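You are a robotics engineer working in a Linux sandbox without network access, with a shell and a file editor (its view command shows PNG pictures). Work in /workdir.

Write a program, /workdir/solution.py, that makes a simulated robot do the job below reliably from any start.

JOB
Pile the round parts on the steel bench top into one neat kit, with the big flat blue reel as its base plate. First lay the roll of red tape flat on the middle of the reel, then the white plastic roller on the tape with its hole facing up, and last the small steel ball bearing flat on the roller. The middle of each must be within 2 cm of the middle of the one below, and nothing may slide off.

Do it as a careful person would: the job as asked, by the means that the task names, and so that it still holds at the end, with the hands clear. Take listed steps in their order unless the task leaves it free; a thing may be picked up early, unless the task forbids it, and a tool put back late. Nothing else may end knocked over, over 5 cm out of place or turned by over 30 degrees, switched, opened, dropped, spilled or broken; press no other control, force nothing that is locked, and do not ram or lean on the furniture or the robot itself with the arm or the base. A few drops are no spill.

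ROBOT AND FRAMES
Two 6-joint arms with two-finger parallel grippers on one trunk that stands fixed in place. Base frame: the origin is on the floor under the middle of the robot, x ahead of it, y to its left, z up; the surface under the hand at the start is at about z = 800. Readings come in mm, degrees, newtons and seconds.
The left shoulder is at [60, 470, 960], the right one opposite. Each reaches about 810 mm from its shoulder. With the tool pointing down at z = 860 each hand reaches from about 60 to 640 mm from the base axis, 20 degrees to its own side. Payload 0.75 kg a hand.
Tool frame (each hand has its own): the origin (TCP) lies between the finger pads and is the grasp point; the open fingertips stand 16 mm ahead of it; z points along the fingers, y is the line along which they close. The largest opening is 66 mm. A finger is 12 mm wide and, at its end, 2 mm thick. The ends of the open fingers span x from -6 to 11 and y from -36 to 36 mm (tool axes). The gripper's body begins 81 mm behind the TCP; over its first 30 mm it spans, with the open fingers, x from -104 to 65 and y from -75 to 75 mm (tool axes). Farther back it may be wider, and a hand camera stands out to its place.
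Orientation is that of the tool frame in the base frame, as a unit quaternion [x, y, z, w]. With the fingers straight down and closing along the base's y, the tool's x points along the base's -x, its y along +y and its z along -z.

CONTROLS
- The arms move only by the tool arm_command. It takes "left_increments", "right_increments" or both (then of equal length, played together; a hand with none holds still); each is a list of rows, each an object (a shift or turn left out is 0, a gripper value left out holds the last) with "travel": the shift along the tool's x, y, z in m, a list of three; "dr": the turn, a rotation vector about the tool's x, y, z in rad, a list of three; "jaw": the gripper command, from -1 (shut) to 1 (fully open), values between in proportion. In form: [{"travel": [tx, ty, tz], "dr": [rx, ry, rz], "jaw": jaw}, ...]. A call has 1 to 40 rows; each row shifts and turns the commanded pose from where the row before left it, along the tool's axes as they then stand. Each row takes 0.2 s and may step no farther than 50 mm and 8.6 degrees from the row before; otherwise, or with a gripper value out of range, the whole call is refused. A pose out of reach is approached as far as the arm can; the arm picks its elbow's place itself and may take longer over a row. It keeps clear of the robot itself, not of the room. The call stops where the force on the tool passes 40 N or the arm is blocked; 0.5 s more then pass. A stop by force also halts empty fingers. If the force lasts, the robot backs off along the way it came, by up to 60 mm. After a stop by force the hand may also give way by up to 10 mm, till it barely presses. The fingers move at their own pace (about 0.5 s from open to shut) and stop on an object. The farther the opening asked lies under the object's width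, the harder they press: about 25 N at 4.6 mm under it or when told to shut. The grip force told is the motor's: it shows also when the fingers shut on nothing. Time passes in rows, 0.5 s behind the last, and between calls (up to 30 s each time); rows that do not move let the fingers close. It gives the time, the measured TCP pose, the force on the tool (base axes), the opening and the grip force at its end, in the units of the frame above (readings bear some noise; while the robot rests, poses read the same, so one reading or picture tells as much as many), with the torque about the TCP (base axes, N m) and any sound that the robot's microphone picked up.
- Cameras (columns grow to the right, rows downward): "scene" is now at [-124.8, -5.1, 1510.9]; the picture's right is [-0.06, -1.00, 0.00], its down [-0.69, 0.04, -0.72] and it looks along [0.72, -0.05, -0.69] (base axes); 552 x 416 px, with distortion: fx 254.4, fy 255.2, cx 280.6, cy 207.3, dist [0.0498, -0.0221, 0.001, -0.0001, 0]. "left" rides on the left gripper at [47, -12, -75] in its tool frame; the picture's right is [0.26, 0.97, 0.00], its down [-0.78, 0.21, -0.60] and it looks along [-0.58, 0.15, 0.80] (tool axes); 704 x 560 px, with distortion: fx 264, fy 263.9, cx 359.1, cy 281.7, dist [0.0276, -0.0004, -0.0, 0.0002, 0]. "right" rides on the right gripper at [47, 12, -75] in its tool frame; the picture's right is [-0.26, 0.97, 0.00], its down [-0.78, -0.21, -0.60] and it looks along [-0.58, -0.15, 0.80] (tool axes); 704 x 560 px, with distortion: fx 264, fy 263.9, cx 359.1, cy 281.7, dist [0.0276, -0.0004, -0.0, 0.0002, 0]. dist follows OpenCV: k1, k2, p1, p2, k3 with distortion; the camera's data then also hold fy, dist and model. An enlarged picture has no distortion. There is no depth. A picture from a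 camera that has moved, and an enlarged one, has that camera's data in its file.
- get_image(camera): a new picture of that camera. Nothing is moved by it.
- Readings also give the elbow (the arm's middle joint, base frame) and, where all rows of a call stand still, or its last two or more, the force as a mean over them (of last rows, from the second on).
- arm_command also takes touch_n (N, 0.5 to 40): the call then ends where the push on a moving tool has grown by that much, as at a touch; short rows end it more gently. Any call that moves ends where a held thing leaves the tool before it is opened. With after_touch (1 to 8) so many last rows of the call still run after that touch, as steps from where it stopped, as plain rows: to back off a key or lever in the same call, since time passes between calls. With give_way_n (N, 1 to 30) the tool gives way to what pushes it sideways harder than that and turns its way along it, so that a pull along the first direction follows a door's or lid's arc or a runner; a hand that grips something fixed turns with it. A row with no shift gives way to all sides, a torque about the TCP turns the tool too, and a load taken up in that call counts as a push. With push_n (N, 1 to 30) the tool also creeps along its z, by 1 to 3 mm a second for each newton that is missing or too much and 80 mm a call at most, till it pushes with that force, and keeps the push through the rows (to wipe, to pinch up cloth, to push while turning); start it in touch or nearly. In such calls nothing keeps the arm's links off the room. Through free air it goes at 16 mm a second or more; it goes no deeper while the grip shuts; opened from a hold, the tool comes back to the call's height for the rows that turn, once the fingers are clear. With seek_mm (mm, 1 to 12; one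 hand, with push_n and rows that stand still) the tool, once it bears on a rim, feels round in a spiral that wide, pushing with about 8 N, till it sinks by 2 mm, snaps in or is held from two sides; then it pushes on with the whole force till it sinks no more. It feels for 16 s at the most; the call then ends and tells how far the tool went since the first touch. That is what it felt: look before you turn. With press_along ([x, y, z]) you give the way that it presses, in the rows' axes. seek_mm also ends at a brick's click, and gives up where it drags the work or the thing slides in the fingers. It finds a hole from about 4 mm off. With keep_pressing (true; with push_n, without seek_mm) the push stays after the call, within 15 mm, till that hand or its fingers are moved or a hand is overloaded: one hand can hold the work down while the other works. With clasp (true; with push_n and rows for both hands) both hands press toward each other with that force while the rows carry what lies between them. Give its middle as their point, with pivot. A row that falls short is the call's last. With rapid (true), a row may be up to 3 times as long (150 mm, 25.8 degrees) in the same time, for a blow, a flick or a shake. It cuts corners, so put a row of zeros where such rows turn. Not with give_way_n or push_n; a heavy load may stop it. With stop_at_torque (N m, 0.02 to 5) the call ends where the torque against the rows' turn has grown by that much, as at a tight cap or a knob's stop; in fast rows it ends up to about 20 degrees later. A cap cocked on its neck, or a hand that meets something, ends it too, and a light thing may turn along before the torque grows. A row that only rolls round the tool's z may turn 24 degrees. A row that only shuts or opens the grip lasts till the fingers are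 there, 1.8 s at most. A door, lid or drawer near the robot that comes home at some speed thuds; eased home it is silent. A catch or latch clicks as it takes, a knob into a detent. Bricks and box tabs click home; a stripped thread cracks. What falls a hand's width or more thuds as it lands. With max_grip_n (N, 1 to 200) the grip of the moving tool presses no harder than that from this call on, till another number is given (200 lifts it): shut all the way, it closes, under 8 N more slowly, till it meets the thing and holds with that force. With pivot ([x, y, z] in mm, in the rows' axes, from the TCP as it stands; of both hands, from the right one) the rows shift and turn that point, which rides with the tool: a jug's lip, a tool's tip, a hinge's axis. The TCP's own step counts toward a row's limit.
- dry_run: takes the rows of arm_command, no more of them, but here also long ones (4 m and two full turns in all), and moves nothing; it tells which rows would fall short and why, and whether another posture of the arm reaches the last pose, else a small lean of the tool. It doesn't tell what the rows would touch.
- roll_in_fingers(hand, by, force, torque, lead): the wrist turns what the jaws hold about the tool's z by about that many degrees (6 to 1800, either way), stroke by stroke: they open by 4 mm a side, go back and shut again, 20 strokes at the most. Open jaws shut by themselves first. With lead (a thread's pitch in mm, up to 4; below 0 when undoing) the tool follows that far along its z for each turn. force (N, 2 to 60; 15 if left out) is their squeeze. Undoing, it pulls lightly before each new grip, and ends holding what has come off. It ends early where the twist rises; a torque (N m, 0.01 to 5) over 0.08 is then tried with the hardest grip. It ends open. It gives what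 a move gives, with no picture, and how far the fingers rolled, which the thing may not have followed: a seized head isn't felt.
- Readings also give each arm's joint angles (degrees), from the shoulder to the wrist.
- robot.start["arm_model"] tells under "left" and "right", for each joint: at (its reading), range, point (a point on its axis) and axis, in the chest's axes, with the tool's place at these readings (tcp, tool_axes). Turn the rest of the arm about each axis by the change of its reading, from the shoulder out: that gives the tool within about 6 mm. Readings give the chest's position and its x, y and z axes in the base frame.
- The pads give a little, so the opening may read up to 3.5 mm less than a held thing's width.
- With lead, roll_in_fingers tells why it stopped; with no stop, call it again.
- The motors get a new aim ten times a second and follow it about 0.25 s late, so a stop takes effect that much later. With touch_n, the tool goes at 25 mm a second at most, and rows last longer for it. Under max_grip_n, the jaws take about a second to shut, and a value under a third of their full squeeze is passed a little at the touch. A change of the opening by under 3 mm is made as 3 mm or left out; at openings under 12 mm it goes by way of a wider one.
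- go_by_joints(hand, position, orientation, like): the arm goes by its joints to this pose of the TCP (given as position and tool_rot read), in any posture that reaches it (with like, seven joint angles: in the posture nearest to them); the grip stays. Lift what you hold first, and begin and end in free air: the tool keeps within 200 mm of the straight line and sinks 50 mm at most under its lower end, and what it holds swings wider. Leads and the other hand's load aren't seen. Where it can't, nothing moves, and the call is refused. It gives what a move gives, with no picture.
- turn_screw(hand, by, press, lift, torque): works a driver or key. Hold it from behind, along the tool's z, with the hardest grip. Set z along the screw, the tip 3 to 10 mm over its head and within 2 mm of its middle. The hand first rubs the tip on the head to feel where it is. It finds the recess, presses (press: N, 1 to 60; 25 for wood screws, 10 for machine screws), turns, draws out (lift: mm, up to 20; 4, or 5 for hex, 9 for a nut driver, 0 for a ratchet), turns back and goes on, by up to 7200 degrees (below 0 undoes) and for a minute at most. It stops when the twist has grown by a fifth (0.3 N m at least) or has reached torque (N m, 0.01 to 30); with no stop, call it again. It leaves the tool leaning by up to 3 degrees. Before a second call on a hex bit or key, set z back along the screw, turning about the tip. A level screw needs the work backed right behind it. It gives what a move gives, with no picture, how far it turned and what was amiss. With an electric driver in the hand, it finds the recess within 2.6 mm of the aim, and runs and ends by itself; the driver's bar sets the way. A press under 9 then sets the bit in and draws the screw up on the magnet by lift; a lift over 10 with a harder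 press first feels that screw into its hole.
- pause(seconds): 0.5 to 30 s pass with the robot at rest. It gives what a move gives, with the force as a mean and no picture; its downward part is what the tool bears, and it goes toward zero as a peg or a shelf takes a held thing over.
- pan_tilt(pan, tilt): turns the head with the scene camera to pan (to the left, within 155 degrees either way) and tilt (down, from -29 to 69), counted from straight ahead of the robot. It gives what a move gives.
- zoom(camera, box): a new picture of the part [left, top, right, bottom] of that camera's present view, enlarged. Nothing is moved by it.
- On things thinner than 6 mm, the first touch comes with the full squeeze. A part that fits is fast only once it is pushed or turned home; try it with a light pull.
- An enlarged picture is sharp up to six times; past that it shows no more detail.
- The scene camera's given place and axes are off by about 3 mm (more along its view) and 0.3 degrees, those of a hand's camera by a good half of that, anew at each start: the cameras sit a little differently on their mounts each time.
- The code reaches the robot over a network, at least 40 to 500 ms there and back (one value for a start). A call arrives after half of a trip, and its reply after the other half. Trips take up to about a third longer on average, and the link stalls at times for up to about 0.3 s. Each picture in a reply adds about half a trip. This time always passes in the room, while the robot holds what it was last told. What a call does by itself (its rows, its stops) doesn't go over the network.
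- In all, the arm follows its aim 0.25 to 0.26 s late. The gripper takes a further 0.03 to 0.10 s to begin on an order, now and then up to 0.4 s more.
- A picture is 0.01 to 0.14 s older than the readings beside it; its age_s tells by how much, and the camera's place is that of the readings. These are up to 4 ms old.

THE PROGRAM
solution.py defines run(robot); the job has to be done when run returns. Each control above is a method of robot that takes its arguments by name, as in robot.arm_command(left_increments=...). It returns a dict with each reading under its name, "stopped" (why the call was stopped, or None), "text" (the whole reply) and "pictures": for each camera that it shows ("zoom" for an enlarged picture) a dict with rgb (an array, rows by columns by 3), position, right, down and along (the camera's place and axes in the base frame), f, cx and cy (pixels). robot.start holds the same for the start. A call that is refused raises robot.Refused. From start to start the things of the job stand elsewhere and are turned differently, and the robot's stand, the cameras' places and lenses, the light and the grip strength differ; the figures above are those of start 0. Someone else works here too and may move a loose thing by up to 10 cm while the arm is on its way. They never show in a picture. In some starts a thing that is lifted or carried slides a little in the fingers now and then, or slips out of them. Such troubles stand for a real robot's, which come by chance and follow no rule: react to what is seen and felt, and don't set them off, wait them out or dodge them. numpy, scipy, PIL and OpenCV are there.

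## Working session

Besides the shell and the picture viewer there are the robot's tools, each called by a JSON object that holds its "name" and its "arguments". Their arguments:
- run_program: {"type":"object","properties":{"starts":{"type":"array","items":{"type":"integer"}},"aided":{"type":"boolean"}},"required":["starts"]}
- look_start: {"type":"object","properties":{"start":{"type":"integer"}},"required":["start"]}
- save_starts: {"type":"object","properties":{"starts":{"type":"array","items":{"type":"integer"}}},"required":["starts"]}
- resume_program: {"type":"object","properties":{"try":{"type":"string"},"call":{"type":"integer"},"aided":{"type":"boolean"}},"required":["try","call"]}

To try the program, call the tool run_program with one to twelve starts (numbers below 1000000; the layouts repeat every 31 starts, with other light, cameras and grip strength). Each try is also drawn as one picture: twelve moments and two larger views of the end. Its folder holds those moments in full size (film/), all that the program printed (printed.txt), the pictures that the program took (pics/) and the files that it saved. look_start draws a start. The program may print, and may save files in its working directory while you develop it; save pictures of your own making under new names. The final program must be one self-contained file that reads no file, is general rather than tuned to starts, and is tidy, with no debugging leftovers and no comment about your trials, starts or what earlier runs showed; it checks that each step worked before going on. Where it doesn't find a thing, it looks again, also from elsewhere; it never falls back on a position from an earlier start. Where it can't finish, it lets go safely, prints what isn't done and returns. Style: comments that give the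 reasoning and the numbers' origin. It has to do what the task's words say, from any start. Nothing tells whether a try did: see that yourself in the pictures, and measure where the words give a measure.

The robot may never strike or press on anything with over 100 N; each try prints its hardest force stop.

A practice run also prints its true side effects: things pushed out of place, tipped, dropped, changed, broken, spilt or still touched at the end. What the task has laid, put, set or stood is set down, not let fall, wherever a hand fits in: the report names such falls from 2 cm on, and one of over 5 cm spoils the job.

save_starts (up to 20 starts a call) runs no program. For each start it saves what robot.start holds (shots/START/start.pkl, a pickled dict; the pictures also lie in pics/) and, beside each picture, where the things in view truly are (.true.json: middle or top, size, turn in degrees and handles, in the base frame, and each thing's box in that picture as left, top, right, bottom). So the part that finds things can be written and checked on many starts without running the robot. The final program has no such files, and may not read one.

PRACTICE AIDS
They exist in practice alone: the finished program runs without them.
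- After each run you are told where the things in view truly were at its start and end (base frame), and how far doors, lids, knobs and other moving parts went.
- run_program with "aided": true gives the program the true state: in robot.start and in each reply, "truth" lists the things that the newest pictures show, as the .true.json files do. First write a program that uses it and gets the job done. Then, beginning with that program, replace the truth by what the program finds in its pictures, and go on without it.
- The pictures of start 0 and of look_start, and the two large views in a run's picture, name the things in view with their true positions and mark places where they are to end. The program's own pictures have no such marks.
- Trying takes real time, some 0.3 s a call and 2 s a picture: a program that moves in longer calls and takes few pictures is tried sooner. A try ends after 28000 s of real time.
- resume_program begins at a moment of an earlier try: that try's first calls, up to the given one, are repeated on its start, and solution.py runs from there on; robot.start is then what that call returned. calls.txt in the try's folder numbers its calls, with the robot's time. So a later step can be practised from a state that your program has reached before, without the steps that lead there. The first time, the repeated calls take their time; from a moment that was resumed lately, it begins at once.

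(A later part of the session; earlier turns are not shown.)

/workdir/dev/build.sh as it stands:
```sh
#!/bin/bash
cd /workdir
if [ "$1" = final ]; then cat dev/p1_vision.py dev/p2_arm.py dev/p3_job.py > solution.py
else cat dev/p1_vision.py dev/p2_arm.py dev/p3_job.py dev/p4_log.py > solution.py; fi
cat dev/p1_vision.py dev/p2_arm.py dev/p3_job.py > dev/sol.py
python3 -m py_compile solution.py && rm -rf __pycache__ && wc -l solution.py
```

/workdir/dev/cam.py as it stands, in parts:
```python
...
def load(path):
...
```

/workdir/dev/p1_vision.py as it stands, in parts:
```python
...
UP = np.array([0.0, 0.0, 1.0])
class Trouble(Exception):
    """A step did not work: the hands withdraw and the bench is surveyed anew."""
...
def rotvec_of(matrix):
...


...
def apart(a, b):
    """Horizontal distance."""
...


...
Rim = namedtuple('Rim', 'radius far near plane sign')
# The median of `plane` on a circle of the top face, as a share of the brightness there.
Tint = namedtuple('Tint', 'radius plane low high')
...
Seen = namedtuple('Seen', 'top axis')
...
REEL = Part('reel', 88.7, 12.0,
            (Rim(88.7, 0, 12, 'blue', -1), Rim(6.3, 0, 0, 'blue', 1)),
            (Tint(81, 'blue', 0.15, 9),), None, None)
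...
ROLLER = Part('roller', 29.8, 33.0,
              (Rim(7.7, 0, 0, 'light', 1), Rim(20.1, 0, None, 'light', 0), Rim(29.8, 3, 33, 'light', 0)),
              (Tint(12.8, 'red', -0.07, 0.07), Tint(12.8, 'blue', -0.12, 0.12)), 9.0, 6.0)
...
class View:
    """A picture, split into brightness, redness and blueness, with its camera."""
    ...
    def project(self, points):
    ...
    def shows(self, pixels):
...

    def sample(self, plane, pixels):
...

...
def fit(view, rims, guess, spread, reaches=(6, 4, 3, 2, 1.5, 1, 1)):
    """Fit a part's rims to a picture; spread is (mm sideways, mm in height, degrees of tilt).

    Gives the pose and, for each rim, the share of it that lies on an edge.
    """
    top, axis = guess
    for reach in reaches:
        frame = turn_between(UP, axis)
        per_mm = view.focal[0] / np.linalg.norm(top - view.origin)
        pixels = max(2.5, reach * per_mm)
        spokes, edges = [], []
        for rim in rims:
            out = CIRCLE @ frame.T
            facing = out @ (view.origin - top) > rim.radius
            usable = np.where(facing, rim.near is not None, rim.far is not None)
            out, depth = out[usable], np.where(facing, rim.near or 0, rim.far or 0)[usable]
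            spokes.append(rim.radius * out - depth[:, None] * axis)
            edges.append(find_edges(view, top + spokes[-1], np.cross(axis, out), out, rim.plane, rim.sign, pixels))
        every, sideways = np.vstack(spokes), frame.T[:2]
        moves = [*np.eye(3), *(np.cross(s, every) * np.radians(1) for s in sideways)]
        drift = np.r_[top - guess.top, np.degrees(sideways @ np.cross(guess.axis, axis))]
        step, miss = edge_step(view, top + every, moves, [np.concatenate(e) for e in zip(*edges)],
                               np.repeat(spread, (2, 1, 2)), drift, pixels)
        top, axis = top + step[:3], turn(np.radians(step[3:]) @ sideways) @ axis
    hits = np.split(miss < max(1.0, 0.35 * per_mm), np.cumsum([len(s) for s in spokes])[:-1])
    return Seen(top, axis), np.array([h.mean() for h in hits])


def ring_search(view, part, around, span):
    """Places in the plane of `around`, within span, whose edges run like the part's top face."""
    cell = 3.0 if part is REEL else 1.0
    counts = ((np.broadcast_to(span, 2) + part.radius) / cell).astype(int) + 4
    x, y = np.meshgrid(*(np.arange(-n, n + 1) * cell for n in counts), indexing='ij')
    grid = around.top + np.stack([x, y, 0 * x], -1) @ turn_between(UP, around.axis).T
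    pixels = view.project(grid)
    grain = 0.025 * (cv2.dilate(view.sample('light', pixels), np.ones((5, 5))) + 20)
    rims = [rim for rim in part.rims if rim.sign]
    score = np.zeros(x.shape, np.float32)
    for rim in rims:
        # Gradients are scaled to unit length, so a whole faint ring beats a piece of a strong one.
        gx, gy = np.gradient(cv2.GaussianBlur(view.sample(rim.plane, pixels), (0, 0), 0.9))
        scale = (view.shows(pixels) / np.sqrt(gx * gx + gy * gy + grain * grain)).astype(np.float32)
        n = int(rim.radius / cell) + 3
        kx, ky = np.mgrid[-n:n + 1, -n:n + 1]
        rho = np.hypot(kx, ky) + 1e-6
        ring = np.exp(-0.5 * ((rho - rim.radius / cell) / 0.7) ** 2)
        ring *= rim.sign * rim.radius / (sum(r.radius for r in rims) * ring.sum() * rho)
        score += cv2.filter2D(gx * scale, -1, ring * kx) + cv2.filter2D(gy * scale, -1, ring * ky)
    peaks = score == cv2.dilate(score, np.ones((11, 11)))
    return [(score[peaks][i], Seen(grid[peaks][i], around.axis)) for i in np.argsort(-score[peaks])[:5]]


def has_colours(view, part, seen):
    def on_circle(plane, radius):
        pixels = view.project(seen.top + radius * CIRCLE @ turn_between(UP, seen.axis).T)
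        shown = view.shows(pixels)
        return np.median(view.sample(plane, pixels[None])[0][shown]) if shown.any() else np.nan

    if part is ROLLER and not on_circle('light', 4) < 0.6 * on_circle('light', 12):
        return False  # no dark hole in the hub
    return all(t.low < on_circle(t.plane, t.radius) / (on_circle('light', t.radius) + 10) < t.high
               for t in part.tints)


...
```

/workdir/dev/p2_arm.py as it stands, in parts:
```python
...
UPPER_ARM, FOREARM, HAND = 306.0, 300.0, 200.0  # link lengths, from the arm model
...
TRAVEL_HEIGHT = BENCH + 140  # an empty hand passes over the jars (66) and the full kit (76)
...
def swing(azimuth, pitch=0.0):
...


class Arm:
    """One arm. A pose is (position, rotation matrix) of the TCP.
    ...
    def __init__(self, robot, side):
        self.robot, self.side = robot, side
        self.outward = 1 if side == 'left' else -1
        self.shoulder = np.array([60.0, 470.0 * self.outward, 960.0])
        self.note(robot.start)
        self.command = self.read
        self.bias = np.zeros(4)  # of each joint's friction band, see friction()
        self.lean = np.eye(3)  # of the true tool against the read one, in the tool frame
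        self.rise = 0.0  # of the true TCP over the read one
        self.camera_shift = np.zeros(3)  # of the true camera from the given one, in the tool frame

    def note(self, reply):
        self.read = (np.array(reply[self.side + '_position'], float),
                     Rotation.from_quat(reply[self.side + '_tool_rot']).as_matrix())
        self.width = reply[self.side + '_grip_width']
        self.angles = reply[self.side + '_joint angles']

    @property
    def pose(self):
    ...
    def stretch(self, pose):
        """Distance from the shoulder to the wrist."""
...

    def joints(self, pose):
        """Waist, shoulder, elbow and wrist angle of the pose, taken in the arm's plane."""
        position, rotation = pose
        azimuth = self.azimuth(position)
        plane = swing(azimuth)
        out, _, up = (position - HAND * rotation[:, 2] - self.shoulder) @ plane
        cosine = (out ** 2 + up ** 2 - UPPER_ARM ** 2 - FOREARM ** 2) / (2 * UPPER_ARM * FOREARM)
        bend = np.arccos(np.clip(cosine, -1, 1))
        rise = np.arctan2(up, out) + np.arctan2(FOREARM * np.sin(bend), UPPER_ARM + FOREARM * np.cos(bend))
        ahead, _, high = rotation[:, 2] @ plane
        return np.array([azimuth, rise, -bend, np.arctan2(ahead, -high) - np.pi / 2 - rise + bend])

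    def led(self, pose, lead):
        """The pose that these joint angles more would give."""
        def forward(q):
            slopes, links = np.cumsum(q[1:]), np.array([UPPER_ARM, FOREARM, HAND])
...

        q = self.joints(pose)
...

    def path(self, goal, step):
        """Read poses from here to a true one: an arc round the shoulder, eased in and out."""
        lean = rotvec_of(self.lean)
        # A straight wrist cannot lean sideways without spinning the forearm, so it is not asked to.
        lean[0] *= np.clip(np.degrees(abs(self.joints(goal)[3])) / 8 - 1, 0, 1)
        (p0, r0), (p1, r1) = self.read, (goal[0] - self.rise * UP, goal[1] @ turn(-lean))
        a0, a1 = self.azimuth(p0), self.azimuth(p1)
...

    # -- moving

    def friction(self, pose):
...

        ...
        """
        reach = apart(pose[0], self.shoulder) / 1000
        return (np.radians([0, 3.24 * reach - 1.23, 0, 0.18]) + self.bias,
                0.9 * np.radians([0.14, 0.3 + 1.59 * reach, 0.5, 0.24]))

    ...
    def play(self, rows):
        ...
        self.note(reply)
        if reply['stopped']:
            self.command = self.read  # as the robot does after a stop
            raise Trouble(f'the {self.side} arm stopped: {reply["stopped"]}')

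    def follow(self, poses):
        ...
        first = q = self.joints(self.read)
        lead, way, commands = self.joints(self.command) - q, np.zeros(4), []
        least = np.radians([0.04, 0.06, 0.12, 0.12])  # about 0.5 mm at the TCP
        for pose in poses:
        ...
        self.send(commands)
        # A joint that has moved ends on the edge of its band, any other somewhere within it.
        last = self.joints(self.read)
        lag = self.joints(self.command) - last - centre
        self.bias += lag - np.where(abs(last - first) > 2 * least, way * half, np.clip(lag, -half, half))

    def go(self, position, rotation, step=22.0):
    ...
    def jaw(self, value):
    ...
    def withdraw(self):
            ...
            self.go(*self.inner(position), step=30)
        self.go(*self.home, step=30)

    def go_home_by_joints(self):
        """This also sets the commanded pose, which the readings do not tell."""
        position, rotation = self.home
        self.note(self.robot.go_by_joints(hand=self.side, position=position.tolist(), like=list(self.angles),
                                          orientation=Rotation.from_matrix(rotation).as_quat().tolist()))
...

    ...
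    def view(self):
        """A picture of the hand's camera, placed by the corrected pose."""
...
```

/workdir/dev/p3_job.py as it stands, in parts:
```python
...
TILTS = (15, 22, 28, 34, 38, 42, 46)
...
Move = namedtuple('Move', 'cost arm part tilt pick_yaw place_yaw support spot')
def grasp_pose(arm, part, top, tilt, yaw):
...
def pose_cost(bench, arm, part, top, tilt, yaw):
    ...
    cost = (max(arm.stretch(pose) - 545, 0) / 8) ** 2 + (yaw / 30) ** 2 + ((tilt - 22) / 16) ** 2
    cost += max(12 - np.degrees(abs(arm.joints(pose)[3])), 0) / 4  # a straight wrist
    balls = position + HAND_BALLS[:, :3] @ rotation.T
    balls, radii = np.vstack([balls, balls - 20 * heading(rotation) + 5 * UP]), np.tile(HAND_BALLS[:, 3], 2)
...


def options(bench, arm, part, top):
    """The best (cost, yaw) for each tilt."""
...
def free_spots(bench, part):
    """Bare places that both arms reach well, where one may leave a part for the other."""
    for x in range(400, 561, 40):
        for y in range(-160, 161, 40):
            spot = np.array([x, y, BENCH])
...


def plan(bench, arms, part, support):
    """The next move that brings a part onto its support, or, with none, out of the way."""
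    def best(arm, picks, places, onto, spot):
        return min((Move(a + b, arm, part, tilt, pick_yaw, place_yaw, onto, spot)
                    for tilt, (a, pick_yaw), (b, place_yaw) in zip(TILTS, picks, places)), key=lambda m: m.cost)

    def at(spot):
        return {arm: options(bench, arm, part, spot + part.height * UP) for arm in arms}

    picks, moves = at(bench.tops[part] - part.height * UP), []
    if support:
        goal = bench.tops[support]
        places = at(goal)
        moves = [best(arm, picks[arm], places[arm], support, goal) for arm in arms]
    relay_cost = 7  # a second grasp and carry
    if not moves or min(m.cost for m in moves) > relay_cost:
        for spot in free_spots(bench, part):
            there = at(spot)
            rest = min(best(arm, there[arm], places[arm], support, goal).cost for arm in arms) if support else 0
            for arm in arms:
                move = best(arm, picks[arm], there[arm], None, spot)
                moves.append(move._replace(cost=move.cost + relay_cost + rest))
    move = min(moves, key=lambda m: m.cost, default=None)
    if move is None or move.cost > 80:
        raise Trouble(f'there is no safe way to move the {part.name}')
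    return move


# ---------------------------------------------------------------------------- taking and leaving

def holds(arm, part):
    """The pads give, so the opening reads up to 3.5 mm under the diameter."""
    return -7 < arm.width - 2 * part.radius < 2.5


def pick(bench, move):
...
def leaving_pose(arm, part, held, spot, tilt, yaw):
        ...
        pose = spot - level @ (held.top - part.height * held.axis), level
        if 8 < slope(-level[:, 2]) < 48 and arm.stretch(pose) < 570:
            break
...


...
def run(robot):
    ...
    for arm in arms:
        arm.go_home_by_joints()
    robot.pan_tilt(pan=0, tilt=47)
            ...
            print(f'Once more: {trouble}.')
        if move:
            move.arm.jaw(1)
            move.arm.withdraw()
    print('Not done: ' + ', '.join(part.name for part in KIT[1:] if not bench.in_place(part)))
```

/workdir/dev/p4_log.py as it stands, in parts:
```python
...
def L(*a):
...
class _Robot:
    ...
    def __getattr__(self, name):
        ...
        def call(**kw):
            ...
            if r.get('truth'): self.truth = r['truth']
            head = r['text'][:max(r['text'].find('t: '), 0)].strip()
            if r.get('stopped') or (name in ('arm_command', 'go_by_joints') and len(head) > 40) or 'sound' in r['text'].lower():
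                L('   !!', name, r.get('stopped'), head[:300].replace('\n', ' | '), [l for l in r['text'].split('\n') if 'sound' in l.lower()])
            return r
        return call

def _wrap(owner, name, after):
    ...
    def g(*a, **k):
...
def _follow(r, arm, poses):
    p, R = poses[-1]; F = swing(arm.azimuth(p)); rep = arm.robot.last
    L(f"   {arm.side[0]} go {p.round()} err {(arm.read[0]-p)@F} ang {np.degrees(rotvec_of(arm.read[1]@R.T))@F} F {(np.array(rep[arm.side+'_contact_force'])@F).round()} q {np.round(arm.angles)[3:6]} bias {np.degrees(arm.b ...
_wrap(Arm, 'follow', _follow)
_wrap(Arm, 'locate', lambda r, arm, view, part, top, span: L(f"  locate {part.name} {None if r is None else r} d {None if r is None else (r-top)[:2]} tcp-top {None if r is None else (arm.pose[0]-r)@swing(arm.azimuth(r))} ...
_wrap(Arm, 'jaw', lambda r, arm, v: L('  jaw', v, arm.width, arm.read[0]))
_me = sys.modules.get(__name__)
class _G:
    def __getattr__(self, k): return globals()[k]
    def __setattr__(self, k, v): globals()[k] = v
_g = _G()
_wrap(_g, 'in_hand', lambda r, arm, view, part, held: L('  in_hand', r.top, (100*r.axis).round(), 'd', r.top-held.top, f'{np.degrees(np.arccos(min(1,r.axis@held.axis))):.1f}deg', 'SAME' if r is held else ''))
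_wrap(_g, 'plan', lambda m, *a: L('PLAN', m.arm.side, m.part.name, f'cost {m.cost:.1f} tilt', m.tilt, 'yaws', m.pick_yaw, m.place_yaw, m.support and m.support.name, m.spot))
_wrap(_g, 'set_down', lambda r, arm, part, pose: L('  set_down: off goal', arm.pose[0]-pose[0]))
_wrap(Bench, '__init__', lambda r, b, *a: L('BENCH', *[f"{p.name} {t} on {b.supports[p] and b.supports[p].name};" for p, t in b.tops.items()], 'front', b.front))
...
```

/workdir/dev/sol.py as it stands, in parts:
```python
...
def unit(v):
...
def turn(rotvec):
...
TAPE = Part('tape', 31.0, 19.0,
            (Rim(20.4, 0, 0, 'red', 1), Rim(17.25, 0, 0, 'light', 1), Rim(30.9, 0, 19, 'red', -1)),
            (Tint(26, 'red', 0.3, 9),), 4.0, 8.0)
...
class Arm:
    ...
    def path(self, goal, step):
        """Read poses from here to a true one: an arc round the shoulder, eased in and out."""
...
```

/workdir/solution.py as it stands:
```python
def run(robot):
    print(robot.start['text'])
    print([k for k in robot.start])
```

{"name": "resume_program", "arguments": {"try": "008_start29", "call": 72}}

```text
start 29: the program ran to its end; ended at 89 s after 0 calls; force stops 0; side effects: red tape is still touched; picture: runs/009_start29/film.png
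truly, at the start (base frame, mm): insulating tape middle [670.0, -271.0, 809.0], turned 143.0 degrees; component reel middle [426.0, -67.0, 806.0], turned -60.0 degrees; idler roller middle [457.0, 131.0, 815.0], turned -114.0 degrees; ball bearing middle [457.0, -353.0, 806.0], turned 68.0 degrees; open paste jar middle [510.0, 412.0, 833.0], turned -90.0 degrees
truly, at the end (base frame, mm): insulating tape middle [474.0, -105.0, 845.0], turned 171.0 degrees; component reel middle [426.0, -67.0, 806.0], turned -60.0 degrees; idler roller middle [457.0, 131.0, 815.0], turned -114.0 degrees; ball bearing middle [457.0, -353.0, 806.0], turned 68.0 degrees; open paste jar middle [510.0, 412.0, 833.0], turned -90.0 degrees; solder bar middle [423.0, -209.0, 612.0], turned -87.0 degrees; solder paste jar middle [500.0, 652.0, 836.0], turned -80.0 degrees; bars drawer middle [529.0, -300.0, 633.0], slid to 0.0 (shut 0.0, open 363.0); lid middle [470.0, 772.0, 868.0], turned -105.0 degrees; solder paste jar middle [470.0, 772.0, 836.0], turned -105.0 degrees; solder bar middle [421.0, -390.0, 612.0], turned -88.0 degrees; paste spatula middle [420.0, 595.0, 613.0], turned -96.0 degrees; viscometer power switch middle [696.0, 480.0, 846.0], turned to 0.0 degrees (shut 0.0, open 90.0); spatulas drawer middle [529.0, 600.0, 633.0], slid to 0.0 (shut 0.0, open 363.0)
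truly, parts that move: viscometer power switch turns from 0 (shut) to 90 (open) degrees: 0 at the start, 0 to 0 on the way, 0 at the end; spatulas drawer slides from 0 (shut) to 363 (open) mm: 0 at the start, 0 to 0 on the way, 0 at the end; bars drawer slides from 0 (shut) to 363 (open) mm: 0 at the start, 0 to 0 on the way, 0 at the end; tension gauge power switch turns from 0 (shut) to 90 (open) degrees: 0 at the start, 0 to 0 on the way, 0 at the end
t: 89.2
left_position: [329.9, 509.4, 994.0]
left_tool_rot: [-0.074, 0.99, 0.007, 0.116]
left_contact_force: [10.2, -0.6, 3.6]
left_wrist_torque: [-0.07, 0.35, 0.03]
left_grip_width: 66.0
left_grasp_force: 0.1
left_joint angles: [-8.4, -23.5, 0.0, 127.1, 0.1, 63.0, 0.2]
left_elbow: [-4.1, 461.0, 1259.1]
right_position: [471.7, -109.4, 858.7]
right_tool_rot: [-0.336, 0.856, 0.132, 0.37]
right_contact_force: [11.1, 11.3, -6.8]
right_wrist_torque: [-0.24, 0.21, -0.12]
right_grip_width: 59.4
right_grasp_force: 28.0
right_joint angles: [41.2, 26.1, 0.0, 107.5, -21.8, 0.2, 20.0]
right_elbow: [198.9, -347.8, 1203.0]
right joints allow a turn about the tool's z of: [230.0, -310.0]
chest position: [-0.1, 0.0, 959.9]
chest axes: [[1.0, 0.0, 0.0], [0.0, 1.0, 0.0], [0.0, 0.0, 1.0]]
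head pan, tilt: [-0.1, 47.0]
['stopped', 'text', 't', 'left_position', 'left_tool_rot', 'left_contact_force', 'left_wrist_torque', 'left_grip_width', 'left_grasp_force', 'left_joint angles', 'left_elbow', 'right_position', 'right_tool_rot', 'right_contact_force', 'right_wrist_torque', 'right_grip_width', 'right_grasp_force', 'right_joint angles', 'right_elbow', "right joints allow a turn about the tool's z of", 'chest position', 'chest axes', 'head pan, tilt', 'pictures', 'arm_model']
```

```bash
cd /workdir; python3 - <<'E'
s=open('/workdir/dev/p1_vision.py').read()
s=s.replace("""    peaks = score == cv2.dilate(score, np.ones((11, 11)))
""","""    peaks = (score == cv2.dilate(score, np.ones((11, 11)))) & np.all(abs(np.dstack([x, y])) <= span, -1)
""")
open('/workdir/dev/p1_vision.py','w').write(s)
E
dev/build.sh; cat > /tmp/t2.py <<'E'
import sys,glob,time,pickle; sys.path.insert(0,'dev')
from sol import *
from cam import load
np.set_printoptions(precision=1,suppress=True,linewidth=200)
for f in ('031','083','151'):
    v=View(load(f'runs/008_start29/pics/{f}_right.png'))
    top=np.array([427,-66.5,812.])
    c=ring_search(v,REEL,Seen(top,UP),35); print([(round(float(s),2),g.top) for s,g in c[:3]])
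    for sp in ((15,10,4),(15,4,1)):
        s,sh=fit(v,REEL.rims,c[0][1],sp); print(f,s.top,s.axis*57,sh*100,has_colours(v,REEL,s))
E
python3 /tmp/t2.py
```

```text
921 solution.py
[(0.23, array([427. , -72.5, 812. ]))]
031 [nan nan nan] [nan nan nan] [0. 0.] False
031 [nan nan nan] [nan nan nan] [0. 0.] False
[(0.34, array([427. , -75.5, 812. ]))]
083 [nan nan nan] [nan nan nan] [0. 0.] False
083 [nan nan nan] [nan nan nan] [0. 0.] False
[(0.23, array([424. , -78.5, 812. ]))]
151 [nan nan nan] [nan nan nan] [0. 0.] False
151 [nan nan nan] [nan nan nan] [0. 0.] False/workdir/dev/sol.py:24: RuntimeWarning: invalid value encountered in divide
  return v / np.linalg.norm(v, axis=-1, keepdims=True)
```

```bash
cd /workdir; sed -i 's|    return v / np.linalg.norm(v, axis=-1, keepdims=True)|    return v / (np.linalg.norm(v, axis=-1, keepdims=True) + 1e-12)|' dev/p1_vision.py; dev/build.sh; python3 /tmp/t2.py
```

```text
921 solution.py
[(0.23, array([427. , -72.5, 812. ]))]
031 [424.3 -70.9 810.1] [-1.3  1.3 57. ] [23.6 63.9] False
031 [424.3 -71.  810.2] [-1.1  1.3 57. ] [22.2 63.9] False
[(0.34, array([427. , -75.5, 812. ]))]
083 [426.4 -71.8 810.8] [-2.   2.  56.9] [30.6 56.9] True
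083 [426.4 -71.8 810.9] [-1.8  1.9 56.9] [29.2 56.9] True
[(0.23, array([424. , -78.5, 812. ]))]
151 [426.2 -72.3 810.1] [-2.   2.  56.9] [27.8 55.6] True
151 [426.2 -72.4 810.2] [-1.8  1.9 56.9] [27.8 55.6] True
```

```bash
cd /workdir; python3 - <<'E'
def sub(path, pairs):
    s=open(path).read()
    for a,b in pairs:
        assert s.count(a)==1,(s.count(a),a)
        s=s.replace(a,b)
    open(path,'w').write(s)
open('/workdir/dev/sub.py','w').write('''def sub(path, pairs):
    path='/workdir/dev/'+path
    s=open(path).read()
    for a,b in pairs:
        assert s.count(a)==1,(s.count(a),a)
        s=s.replace(a,b)
    open(path,'w').write(s)
''')
sub('/workdir/dev/p1_vision.py',[
("""    hits = np.split(miss < max(1.0, 0.35 * per_mm), np.cumsum([len(s) for s in spokes])[:-1])
    return Seen(top, axis), np.array([h.mean() for h in hits])
""","""    hits = np.split(miss < max(1.0, 0.35 * per_mm), np.cumsum([len(s) for s in spokes])[:-1])
    shown = [max(view.shows(view.project(top + s)).sum(), len(s) / 2, 1) for s in spokes]
    return Seen(top, axis), np.array([h.sum() for h in hits]) / shown
"""),
("    Gives the pose and, for each rim, the share of it that lies on an edge.\n","    Gives the pose and, for each rim, the share of it in the picture that lies on an edge.\n"),
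("""        shown = view.shows(pixels)
        return np.median(view.sample(plane, pixels[None])[0][shown]) if shown.any() else np.nan

    if part is ROLLER and not on_circle('light', 4) < 0.6 * on_circle('light', 12):
        return False  # no dark hole in the hub
    return all(t.low < on_circle(t.plane, t.radius) / (on_circle('light', t.radius) + 10) < t.high
               for t in part.tints)
""","""        return view.sample(plane, pixels[None])[0][view.shows(pixels)]

    for tint in part.tints:
        share = on_circle(tint.plane, tint.radius) / (on_circle('light', tint.radius) + 10)
        if np.sum((tint.low < share) & (share < tint.high)) <= 0.35 * len(share):
            return False
    # The roller's hole is dark.
    return part is not ROLLER or np.median(on_circle('light', 4)) < 0.6 * np.median(on_circle('light', 12))
"""),
("# The median of `plane` on a circle of the top face, as a share of the brightness there.","# The range of `plane` on a circle of the top face, as a share of the brightness there."),
])
sub('/workdir/dev/p2_arm.py',[
("        self.angles = reply[self.side + '_joint angles']\n",""),
("like=list(self.angles),","like=self.robot.start[self.side + '_joint angles'],\n                                         "),
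("""        lean = rotvec_of(self.lean)
        # A straight wrist cannot lean sideways without spinning the forearm, so it is not asked to.
        lean[0] *= np.clip(np.degrees(abs(self.joints(goal)[3])) / 8 - 1, 0, 1)
""","""        lean = rotvec_of(self.lean)
        # A nearly straight wrist cannot lean sideways without spinning the forearm far round.
        lean[0] *= np.clip(self.wrist_bend(goal) / 10 - 0.8, 0, 1)
"""),
("""    def led(self, pose, lead):""","""    def wrist_bend(self, pose):
        \"\"\"Degrees by which the hand points below the forearm; near 0 the arm cannot follow a path.\"\"\"
        return -np.degrees(self.joints(pose)[3])

    def led(self, pose, lead):"""),
("""        if reply['stopped']:
            self.command = self.read  # as the robot does after a stop
            raise Trouble(f'the {self.side} arm stopped: {reply["stopped"]}')
""","""        if reply['stopped'] or 'commanded pose is now' in reply['text']:
            self.command = self.read
            raise Trouble(f'the {self.side} arm {reply["stopped"] or "fell short"}')
"""),
("""        # A joint that has moved ends on the edge of its band, any other somewhere within it.
        last = self.joints(self.read)
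        lag = self.joints(self.command) - last - centre
        self.bias += lag - np.where(abs(last - first) > 2 * least, way * half, np.clip(lag, -half, half))
""","""        if np.linalg.norm(self.read[0] - poses[-1][0]) > 30:
            raise Trouble(f'the {self.side} arm did not get there')
        if apart(self.read[0], self.shoulder) > 305 or self.read[0][2] < TRAVEL_HEIGHT:
            # A joint that has moved its way ends on the edge of its band, any other somewhere within it.
            last = self.joints(self.read)
            lag = self.joints(self.command) - last - centre
            moved = way * (last - first) > 2 * least
            self.bias += np.where(moved, 0.6 * (lag - way * half), lag - np.clip(lag, -half / 0.9, half / 0.9))
"""),
("""        self.go(*self.home, step=30)

    def go_home_by_joints(self):""","""        self.go_home()

    def go_home(self):"""),
("np.radians([0, 3.24 * reach - 1.23, 0, 0.18])","np.radians([0, 3.24 * reach - 0.8, 0, 0.18])"),
])
sub('/workdir/dev/p3_job.py',[
("    cost += max(12 - np.degrees(abs(arm.joints(pose)[3])), 0) / 4  # a straight wrist\n","    cost += (max(14 - arm.wrist_bend(pose), 0) / 3) ** 2 + 100 * (arm.wrist_bend(pose) < 7)\n"),
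("and arm.stretch(pose) < 570:","and arm.stretch(pose) < 570 and arm.wrist_bend(pose) > 7:"),
("arm.go_home_by_joints()","arm.go_home()"),
("""    for x in range(400, 561, 40):
        for y in range(-160, 161, 40):""","""    for x in range(380, 621, 30):
        for y in range(-240, 241, 30):"""),
("""        if move:
            move.arm.jaw(1)
            move.arm.withdraw()
""","""        if move:
            move.arm.jaw(1)
            for _ in range(3):
                try:
                    move.arm.withdraw()
                    break
                except Trouble as trouble:
                    print(f'Once more: {trouble}.')
"""),
])
sub('/workdir/dev/p4_log.py',[
("""            head = r['text'][:max(r['text'].find('t: '), 0)].strip()
            if r.get('stopped') or (name in ('arm_command', 'go_by_joints') and len(head) > 40) or 'sound' in r['text'].lower():
                L('   !!', name, r.get('stopped'), head[:300].replace('\\n', ' | '), [l for l in r['text'].split('\\n') if 'sound' in l.lower()])
""","""            odd = [l for l in r['text'].split('\\n') if l.strip() and not l.startswith(('t: ', 'left_', 'right_', 'chest', 'head pan', 'left joints', 'right joints'))]
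            if odd and name in ('arm_command', 'go_by_joints'):
                L('   !!', name, ' | '.join(odd)[:300])
"""),
("q {np.round(arm.angles)[3:6]}","q {np.round(rep[arm.side+'_joint angles'])[3:6]}"),
("_wrap(Arm, 'follow', _follow)\n","""_wrap(Arm, 'follow', _follow)
import pickle
_D = []
_f0 = Arm.follow
def _f1(arm, poses):
    d = dict(side=arm.side, before=arm.joints(arm.read), cmd0=arm.joints(arm.command), path=np.array([arm.joints(p) for p in poses]), bias=arm.bias.copy(), goal=poses[-1], L=apart(poses[-1][0], arm.shoulder))
    _f0(arm, poses)
    d.update(cmd=arm.joints(arm.command), got=arm.joints(arm.read), read=arm.read, j=arm.robot.last[arm.side + '_joint angles'])
    _D.append(d); pickle.dump(_D, open('moves.pkl', 'wb'))
Arm.follow = _f1
"""),
])
E
dev/build.sh; python3 /tmp/t2.py; python3 /tmp/t.py | cut -c1-150
```

```text
945 solution.py
[(0.23, array([427. , -72.5, 812. ]))]
031 [424.3 -70.9 810.1] [-1.3  1.3 57. ] [47.2 63.9] True
031 [424.3 -71.  810.2] [-1.1  1.3 57. ] [44.4 63.9] True
[(0.34, array([427. , -75.5, 812. ]))]
083 [426.4 -71.8 810.8] [-2.   2.  56.9] [61.1 56.9] True
083 [426.4 -71.8 810.9] [-1.8  1.9 56.9] [58.3 56.9] True
[(0.23, array([424. , -78.5, 812. ]))]
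151 [426.2 -72.3 810.1] [-2.   2.  56.9] [55.6 55.6] True
151 [426.2 -72.4 810.2] [-1.8  1.9 56.9] [55.6 55.6] True
runs/006_start15 [('reel', array([616., -25., 812.])), ('tape', array([ 546., -233.,  819.])), ('roller', array([618., 271., 833.])), ('bearing', arra
    right tape 14.9 46 -60 0 reel [616. -25. 812.] 1.5
    left roller 19.6 22 0 0 None [380. 120. 800.] 1.8
    right bearing 15.7 46 -60 0 roller [616. -25. 864.] 2.0
runs/006_start35 [('reel', array([589.,  -5., 812.])), ('tape', array([ 571., -185.,  819.])), ('roller', array([350., 167., 833.])), ('bearing', arra
    right tape 8.7 46 -40 0 reel [589.  -5. 812.] 1.6
    right roller 8.9 46 0 0 tape [589.  -5. 831.] 2.0
    right bearing 16.2 22 12 0 None [410.  30. 800.] 2.3
runs/006_start41 [('reel', array([569.,  -8., 812.])), ('tape', array([ 361., -182.,  819.])), ('roller', array([487., 281., 833.])), ('bearing', arra
    right tape 8.0 42 -60 0 reel [569.  -8. 812.] 1.5
    left roller 9.7 46 60 0 tape [569.  -8. 831.] 1.8
    left bearing 7.1 46 -40 0 roller [569.  -8. 864.] 2.1
runs/007_start19 [('reel', array([604., -92., 812.])), ('tape', array([ 510., -411.,  819.])), ('roller', array([514., 134., 833.])), ('bearing', arra
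    right tape 3.5 34 -40 0 reel [604. -92. 812.] 0.0
    left roller 9.0 22 0 0 None [380.  30. 800.] 1.8
    right bearing 7.4 34 -60 0 roller [604. -92. 864.] 2.5
runs/007_start24 [('reel', array([518., -96., 812.])), ('tape', array([ 640., -356.,  819.])), ('roller', array([410.,  81., 833.])), ('bearing', arra
    right tape 7.3 28 -40 0 reel [518. -96. 812.] 1.4
    right roller 1.1 34 0 0 tape [518. -96. 831.] 0.0
    right bearing 0.1 22 0 0 roller [518. -96. 864.] 0.0
runs/007_start43 [('reel', array([ 496., -141.,  812.])), ('tape', array([ 629., -352.,  819.])), ('roller', array([507.,  45., 833.])), ('bearing', a
    right tape 4.6 28 -40 0 reel [ 496. -141.  812.] 0.0
    right roller 4.7 38 0 0 tape [ 496. -141.  831.] 0.0
    right bearing 0.4 15 0 0 roller [ 496. -141.  864.] 0.0
runs/007_start52 [('reel', array([ 522., -143.,  812.])), ('tape', array([ 455., -362.,  819.])), ('roller', array([463.,  84., 833.])), ('bearing', a
    right tape 0.0 22 0 0 reel [ 522. -143.  812.] 0.0
    right roller 4.2 42 0 -25 tape [ 522. -143.  831.] 0.0
    right bearing 0.6 22 -12 0 roller [ 522. -143.  864.] 0.0
runs/007_start60 [('reel', array([422., -69., 812.])), ('tape', array([ 662., -272.,  819.])), ('roller', array([454., 127., 833.])), ('bearing', arra
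    right tape 0.3 28 0 0 reel [422. -69. 812.] 0.0
    left roller 1.3 34 0 0 tape [422. -69. 831.] 0.0
    right bearing 0.0 22 0 0 roller [422. -69. 864.] 0.0
runs/007_start75 [('reel', array([ 577., -109.,  812.])), ('tape', array([ 639., -344.,  819.])), ('roller', array([370., 111., 833.])), ('bearing', a
    right tape 13.5 28 -25 0 reel [ 577. -109.  812.] 1.4
    right roller 1.2 34 0 0 tape [ 577. -109.  831.] 0.0
    right bearing 1.0 28 -25 0 roller [ 577. -109.  864.] 0.0
```

```bash
cd /workdir; python3 - <<'E'
import sys; sys.path.insert(0,'dev')
from sub import sub
s=open('dev/p2_arm.py').read()
a=s.index("    def joints(self, pose):"); b=s.index("    # -- moving")
s=s[:a]+'''    def skeleton(self, pose):
        """Angles, pivots and axes of the waist, shoulder, elbow, forearm roll and wrist."""
        tool = pose[1][:, 2]
        wrist = pose[0] - HAND * tool
        azimuth, out, up = self.azimuth(wrist), apart(wrist, self.shoulder), wrist[2] - self.shoulder[2]
        cosine = (out ** 2 + up ** 2 - UPPER_ARM ** 2 - FOREARM ** 2) / (2 * UPPER_ARM * FOREARM)
        bend = np.arccos(np.clip(cosine, -1, 1))
        rise = np.arctan2(up, out) + np.arctan2(FOREARM * np.sin(bend), UPPER_ARM + FOREARM * np.cos(bend))
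        forearm, left, over = swing(azimuth, rise - bend).T
        angles = np.array([azimuth, rise, -bend, np.arctan2(tool @ left, -tool @ over), -np.arccos(tool @ forearm)])
        return (angles, (self.shoulder, self.shoulder, wrist - FOREARM * forearm, wrist, wrist),
                (UP, -left, -left, forearm, unit(np.cross(tool, forearm))))

    def joints(self, pose):
        return self.skeleton(pose)[0]

    def wrist_bend(self, pose):
        """Degrees by which the hand points below the forearm.

        Near 0 the forearm has to spin for every small turn of the hand, and the arm falls behind.
        """
        roll, bend = self.joints(pose)[3:]
        return -np.degrees(bend) * np.cos(roll)

    def led(self, pose, lead):
        """The pose that these joint angles more would give."""
        position, rotation = pose
        for angle, pivot, axis in reversed(list(zip(lead, *self.skeleton(pose)[1:]))):
            spin = turn(angle * axis)
            position, rotation = pivot + spin @ (position - pivot), spin @ rotation
        return position, rotation

    def arc(self, start, goal, step):
        """Poses on an arc round the shoulder, eased in and out."""
        (p0, r0), (p1, r1) = start, goal
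        a0, a1 = self.azimuth(p0), self.azimuth(p1)
        l0, l1 = (p0 - self.shoulder) @ swing(a0), (p1 - self.shoulder) @ swing(a1)
        spin = rotvec_of(r0.T @ swing(a0 - a1) @ r1)
        degrees = np.degrees(np.linalg.norm(spin) + abs(a1 - a0))
        count = int(max(np.linalg.norm(p1 - p0) / step, degrees / 4.5)) + 2
        return [(self.shoulder + swing(a0 + s * (a1 - a0)) @ (l0 + s * (l1 - l0)),
                 swing(s * (a1 - a0)) @ r0 @ turn(s * spin))
                for s in 0.5 - 0.5 * np.cos(np.linspace(0, np.pi, count + 1)[1:])]

    def path(self, goal, step):
        """Read poses from here to a true one."""
        lean = rotvec_of(self.lean)
        lean[0] *= np.clip(self.wrist_bend(goal) / 10 - 0.8, 0, 1)  # too much to ask of a nearly straight wrist
        return self.arc(self.read, (goal[0] - self.rise * UP, goal[1] @ turn(-lean)), step)

'''+s[b:]
open('dev/p2_arm.py','w').write(s)
sub('p2_arm.py',[
("self.bias = np.zeros(4)","self.bias = np.zeros(5)"),
("np.radians([0, 3.24 * reach - 0.8, 0, 0.18])","np.radians([0, 3.24 * reach - 0.8, 0, 0, 0.18])"),
("[0.14, 0.3 + 1.59 * reach, 0.5, 0.24]","[0.14, 0.3 + 1.59 * reach, 0.5, 0.3, 0.24]"),
("self.joints(self.command) - q, np.zeros(4), []","self.joints(self.command) - q, np.zeros(5), []"),
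("[0.04, 0.06, 0.12, 0.12]","[0.04, 0.06, 0.12, 0.3, 0.12]"),
])
s=open('dev/p3_job.py').read()
a=s.index("def plan(bench"); b=s.index("# ---------------------------------------------------------------------------- taking")
s=s[:a]+'''def plan(bench, arms, part, support):
    """The next move that brings a part onto its support, or, with none, out of the way."""
    def at(spot):
        return {arm: options(bench, arm, part, spot + part.height * UP) for arm in arms}

    def between(picks, places, onto, spot, extra=0):
        return [Move(a + b + extra, arm, part, tilt, pick_yaw, place_yaw, onto, spot) for arm in arms
                for tilt, (a, pick_yaw), (b, place_yaw) in zip(TILTS, picks[arm], places[arm])]

    def best(moves):
        for move in sorted(moves, key=lambda m: m.cost):
            start = grasp_pose(move.arm, part, bench.tops[part], move.tilt, move.pick_yaw)
            goal = grasp_pose(move.arm, part, move.spot + part.height * UP, move.tilt, move.place_yaw)
            if move.cost < 80 and all(move.arm.wrist_bend(pose) > 6 for pose in move.arm.arc(start, goal, 40)):
                return move
        return None

    picks, moves = at(bench.tops[part] - part.height * UP), []
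    if support:
        places = at(bench.tops[support])
        moves = between(picks, places, support, bench.tops[support])
    relay_cost = 7  # a second grasp and carry
    move = best(moves)
    if move is None or move.cost > relay_cost:
        for spot in free_spots(bench, part):
            there = at(spot)
            rest = min(m.cost for m in between(there, places, support, None)) if support else 0
            moves += between(picks, there, None, spot, relay_cost + rest)
        move = best(moves)
    if move is None:
        raise Trouble(f'there is no safe way to move the {part.name}')
    return move


'''+s[b:]
open('dev/p3_job.py','w').write(s)
sub('p3_job.py',[("    cost += (max(14 - arm.wrist_bend(pose), 0) / 3) ** 2 + 100 * (arm.wrist_bend(pose) < 7)\n",
"    bend = arm.wrist_bend(pose)\n    cost += (max(14 - bend, 0) / 3) ** 2 + 100 * (bend < 7)\n")])
E
dev/build.sh; cat > /tmp/t3.py <<'E'
import sys,pickle; sys.path.insert(0,'dev')
from sol import *
np.set_printoptions(precision=2,suppress=True,linewidth=200)
class R: start=pickle.load(open('shots/0/start.pkl','rb'))
a=Arm(R,'right')
print(np.degrees(a.joints(a.read)),R.start['right_joint angles'])
p=grasp_pose(a,TAPE,np.array([600,-200,819.]),40,-40)
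l=np.radians([.1,.2,.3,.4,.5]); print(np.degrees(a.joints(p)),np.degrees(a.joints(a.led(p,l))-a.joints(p)))
E
python3 /tmp/t3.py; python3 /tmp/t.py | cut -c1-100
```

```text
961 solution.py
[-45.88  76.24 -83.66  -0.19 -84.52] [-45.9, 2.6, 0.0, 94.8, -0.2, 84.6, -45.9]
[ 36.08  33.94 -65.22 -48.14 -41.03] [0.1 0.2 0.3 0.4 0.5]
runs/006_start15 [('reel', array([616., -25., 812.])), ('tape', array([ 546., -233.,  819.])), ('rol
    right tape 13.2 46 40 0 reel [616. -25. 812.] 1.7
    left roller 19.6 22 0 0 None [380. 120. 800.] 1.9
    right bearing 15.7 46 -60 0 roller [616. -25. 864.] 2.2
runs/006_start35 [('reel', array([589.,  -5., 812.])), ('tape', array([ 571., -185.,  819.])), ('rol
    right tape 8.5 46 -40 0 reel [589.  -5. 812.] 1.7
    right roller 8.9 46 0 0 tape [589.  -5. 831.] 2.0
    right bearing 16.0 22 -12 0 None [380.  60. 800.] 2.3
runs/006_start41 [('reel', array([569.,  -8., 812.])), ('tape', array([ 361., -182.,  819.])), ('rol
    right tape 7.6 42 -60 0 reel [569.  -8. 812.] 1.6
    left roller 9.7 46 60 0 tape [569.  -8. 831.] 1.8
    left bearing 7.1 46 -40 0 roller [569.  -8. 864.] 2.2
runs/007_start19 [('reel', array([604., -92., 812.])), ('tape', array([ 510., -411.,  819.])), ('rol
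    right tape 3.5 34 -40 0 reel [604. -92. 812.] 0.0
    left roller 9.0 22 0 0 None [380.  30. 800.] 1.9
    right bearing 6.0 38 -60 0 roller [604. -92. 864.] 0.0
runs/007_start24 [('reel', array([518., -96., 812.])), ('tape', array([ 640., -356.,  819.])), ('rol
    right tape 7.3 28 -40 0 reel [518. -96. 812.] 1.4
    right roller 1.1 34 0 0 tape [518. -96. 831.] 0.0
    right bearing 0.1 22 0 0 roller [518. -96. 864.] 0.0
runs/007_start43 [('reel', array([ 496., -141.,  812.])), ('tape', array([ 629., -352.,  819.])), ('
    right tape 4.6 28 -40 0 reel [ 496. -141.  812.] 0.0
    right roller 4.0 42 0 25 tape [ 496. -141.  831.] 0.0
    right bearing 0.4 15 0 0 roller [ 496. -141.  864.] 0.0
runs/007_start52 [('reel', array([ 522., -143.,  812.])), ('tape', array([ 455., -362.,  819.])), ('
    right tape 0.0 22 0 0 reel [ 522. -143.  812.] 0.0
    right roller 4.2 42 0 -25 tape [ 522. -143.  831.] 0.0
    right bearing 0.5 22 -12 0 roller [ 522. -143.  864.] 0.0
runs/007_start60 [('reel', array([422., -69., 812.])), ('tape', array([ 662., -272.,  819.])), ('rol
    right tape 0.3 28 0 0 reel [422. -69. 812.] 0.0
    left roller 1.3 34 -12 0 tape [422. -69. 831.] 0.0
    right bearing 0.0 22 0 0 roller [422. -69. 864.] 0.0
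runs/007_start75 [('reel', array([ 577., -109.,  812.])), ('tape', array([ 639., -344.,  819.])), ('
    right tape 13.5 28 -25 0 reel [ 577. -109.  812.] 1.5
    right roller 1.2 34 0 0 tape [ 577. -109.  831.] 0.0
    right bearing 0.9 28 -12 0 roller [ 577. -109.  864.] 0.0
```

{"name": "run_program", "arguments": {"starts": [29,3,41], "aided": true}}

```text
start 29: the program ran to its end; ended at 134 s after 118 calls; force stops 0; side effects: none; picture: runs/010_start29/film.png
truly, at the start (base frame, mm): insulating tape middle [670.0, -271.0, 809.0], turned 143.0 degrees; component reel middle [426.0, -67.0, 806.0], turned -60.0 degrees; idler roller middle [457.0, 131.0, 815.0], turned -114.0 degrees; ball bearing middle [457.0, -353.0, 806.0], turned 68.0 degrees; open paste jar middle [510.0, 412.0, 833.0], turned -90.0 degrees
truly, at the end (base frame, mm): insulating tape middle [423.0, -67.0, 821.0], turned 168.0 degrees; component reel middle [426.0, -67.0, 806.0], turned -60.0 degrees; idler roller middle [426.0, -72.0, 846.0], turned -131.0 degrees; ball bearing middle [425.0, -73.0, 867.0], turned 100.0 degrees; open paste jar middle [510.0, 412.0, 833.0], turned -90.0 degrees; solder paste jar middle [500.0, 652.0, 836.0], turned -80.0 degrees; lid middle [470.0, 772.0, 868.0], turned -105.0 degrees; solder paste jar middle [470.0, 772.0, 836.0], turned -105.0 degrees; paste stencil middle [499.0, -745.0, 810.0], turned 90.0 degrees; paste spatula middle [420.0, 595.0, 613.0], turned -96.0 degrees; viscometer power switch middle [696.0, 480.0, 846.0], turned to 0.0 degrees (shut 0.0, open 90.0); solder bar middle [421.0, -390.0, 612.0], turned -88.0 degrees; spatulas drawer middle [529.0, 600.0, 633.0], slid to 0.0 (shut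 0.0, open 363.0)
truly, parts that move: viscometer power switch turns from 0 (shut) to 90 (open) degrees: 0 at the start, 0 to 0 on the way, 0 at the end; spatulas drawer slides from 0 (shut) to 363 (open) mm: 0 at the start, 0 to 0 on the way, 0 at the end; bars drawer slides from 0 (shut) to 363 (open) mm: 0 at the start, 0 to 0 on the way, 0 at the end; tension gauge power switch turns from 0 (shut) to 90 (open) degrees: 0 at the start, 0 to 0 on the way, 0 at the end
Once more: the tape is no longer where it was.
The kit is complete.

start 3: the program ran to its end; ended at 173 s after 140 calls; force stops 0; side effects: none; picture: runs/010_start3/film.png
truly, at the start (base frame, mm): insulating tape middle [558.0, -295.0, 809.0], turned 111.0 degrees; component reel middle [516.0, -19.0, 806.0], turned 21.0 degrees; idler roller middle [479.0, 151.0, 815.0], turned -33.0 degrees; ball bearing middle [478.0, -281.0, 806.0], turned -62.0 degrees; open paste jar middle [510.0, 434.0, 833.0], turned -90.0 degrees; bars drawer middle [529.0, -300.0, 633.0], slid to 0.0 (shut 0.0, open 363.0); solder bar middle [421.0, -390.0, 612.0], turned -88.0 degrees; solder bar middle [423.0, -209.0, 612.0], turned -87.0 degrees
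truly, at the end (base frame, mm): insulating tape middle [517.0, -18.0, 821.0], turned 145.0 degrees; component reel middle [516.0, -19.0, 806.0], turned 22.0 degrees; idler roller middle [519.0, -21.0, 846.0], turned -16.0 degrees; ball bearing middle [520.0, -19.0, 867.0], turned -40.0 degrees; open paste jar middle [510.0, 434.0, 833.0], turned -90.0 degrees; lid middle [500.0, 674.0, 868.0], turned -80.0 degrees; solder paste jar middle [500.0, 674.0, 836.0], turned -80.0 degrees; lid middle [470.0, 794.0, 868.0], turned -105.0 degrees; paste stencil middle [499.0, -745.0, 810.0], turned 90.0 degrees; solder paste jar middle [470.0, 794.0, 836.0], turned -105.0 degrees; paste spatula middle [420.0, 595.0, 613.0], turned -96.0 degrees; viscometer power switch middle [696.0, 480.0, 846.0], turned to 0.0 degrees (shut 0.0, open 90.0); solder bar middle [421.0, -390.0, 612.0], turned -88.0 degrees; spatulas drawer middle [529.0, 600.0, 633.0], slid to 0.0 (shut 0.0, open 363.0)
truly, parts that move: bars drawer slides from 0 (shut) to 363 (open) mm: 0 at the start, 0 to 0 on the way, 0 at the end; spatulas drawer slides from 0 (shut) to 363 (open) mm: 0 at the start, 0 to 0 on the way, 0 at the end; viscometer power switch turns from 0 (shut) to 90 (open) degrees: 0 at the start, 0 to 0 on the way, 0 at the end; tension gauge power switch turns from 0 (shut) to 90 (open) degrees: 0 at the start, 0 to 0 on the way, 0 at the end
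Once more: the roller is no longer where it was.
Once more: the roller is no longer where it was.
Once more: the roller is no longer where it was.
The kit is complete.

start 41: the program ran to its end; ended at 483 s after 291 calls; force stops 0; side effects: none; picture: runs/010_start41/film.png
truly, at the start (base frame, mm): insulating tape middle [366.0, -185.0, 809.0], turned 68.0 degrees; component reel middle [575.0, -10.0, 806.0], turned -149.0 degrees; idler roller middle [490.0, 281.0, 815.0], turned -165.0 degrees; ball bearing middle [334.0, -81.0, 806.0], turned -133.0 degrees; open paste jar middle [460.0, 469.0, 833.0], turned -90.0 degrees
truly, at the end (base frame, mm): insulating tape middle [576.0, -9.0, 821.0], turned 110.0 degrees; component reel middle [575.0, -10.0, 806.0], turned -149.0 degrees; idler roller middle [575.0, -8.0, 846.0], turned 102.0 degrees; ball bearing middle [334.0, -81.0, 806.0], turned -133.0 degrees; open paste jar middle [460.0, 469.0, 833.0], turned -90.0 degrees; lid middle [450.0, 709.0, 868.0], turned -80.0 degrees; solder paste jar middle [450.0, 709.0, 836.0], turned -80.0 degrees; lid middle [420.0, 829.0, 868.0], turned -105.0 degrees; viscometer power switch middle [646.0, 430.0, 846.0], turned to 0.0 degrees (shut 0.0, open 90.0); paste stencil middle [449.0, -795.0, 810.0], turned 90.0 degrees; solder paste jar middle [420.0, 829.0, 836.0], turned -105.0 degrees; paste spatula middle [370.0, 545.0, 613.0], turned -96.0 degrees; solder bar middle [371.0, -440.0, 612.0], turned -88.0 degrees; spatulas drawer middle [479.0, 550.0, 633.0], slid to 0.0 (shut 0.0, open 363.0); bars drawer middle [479.0, -350.0, 633.0], slid to 0.0 (shut 0.0, open 363.0); viscometer spindle middle [740.0, 430.0, 1047.0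], turned to 0.0 degrees (shut 0.0, open 360.0)
truly, parts that move: viscometer power switch turns from 0 (shut) to 90 (open) degrees: 0 at the start, 0 to 0 on the way, 0 at the end; paste mixer start button slides from 0 (shut) to 4 (open) mm: -0 at the start, -0 to -0 on the way, -0 at the end; spatulas drawer slides from 0 (shut) to 363 (open) mm: 0 at the start, 0 to 0 on the way, 0 at the end; viscometer spindle turns from 0 (shut) to 360 (open) degrees: 0 at the start, 0 to 0 on the way, 0 at the end; bars drawer slides from 0 (shut) to 363 (open) mm: 0 at the start, 0 to 0 on the way, 0 at the end; tension gauge power switch turns from 0 (shut) to 90 (open) degrees: 0 at the start, 0 to 0 on the way, 0 at the end; viscometer head slides from 0 (shut) to 56 (open) mm: 0 at the start, 0 to 0 on the way, 0 at the end
Once more: the tape is no longer where it was.
Once more: the roller is no longer where it was.
Once more: the bearing is no longer where it was.
Once more: the bearing is no longer where it was.
Once more: the bearing is no longer where it was.
Once more: the bearing is no longer where it was.
Once more: the bearing is no longer where it was.
Once more: the bearing is no longer where it was.
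Once more: the bearing is no longer where it was.
Not done: bearing
```

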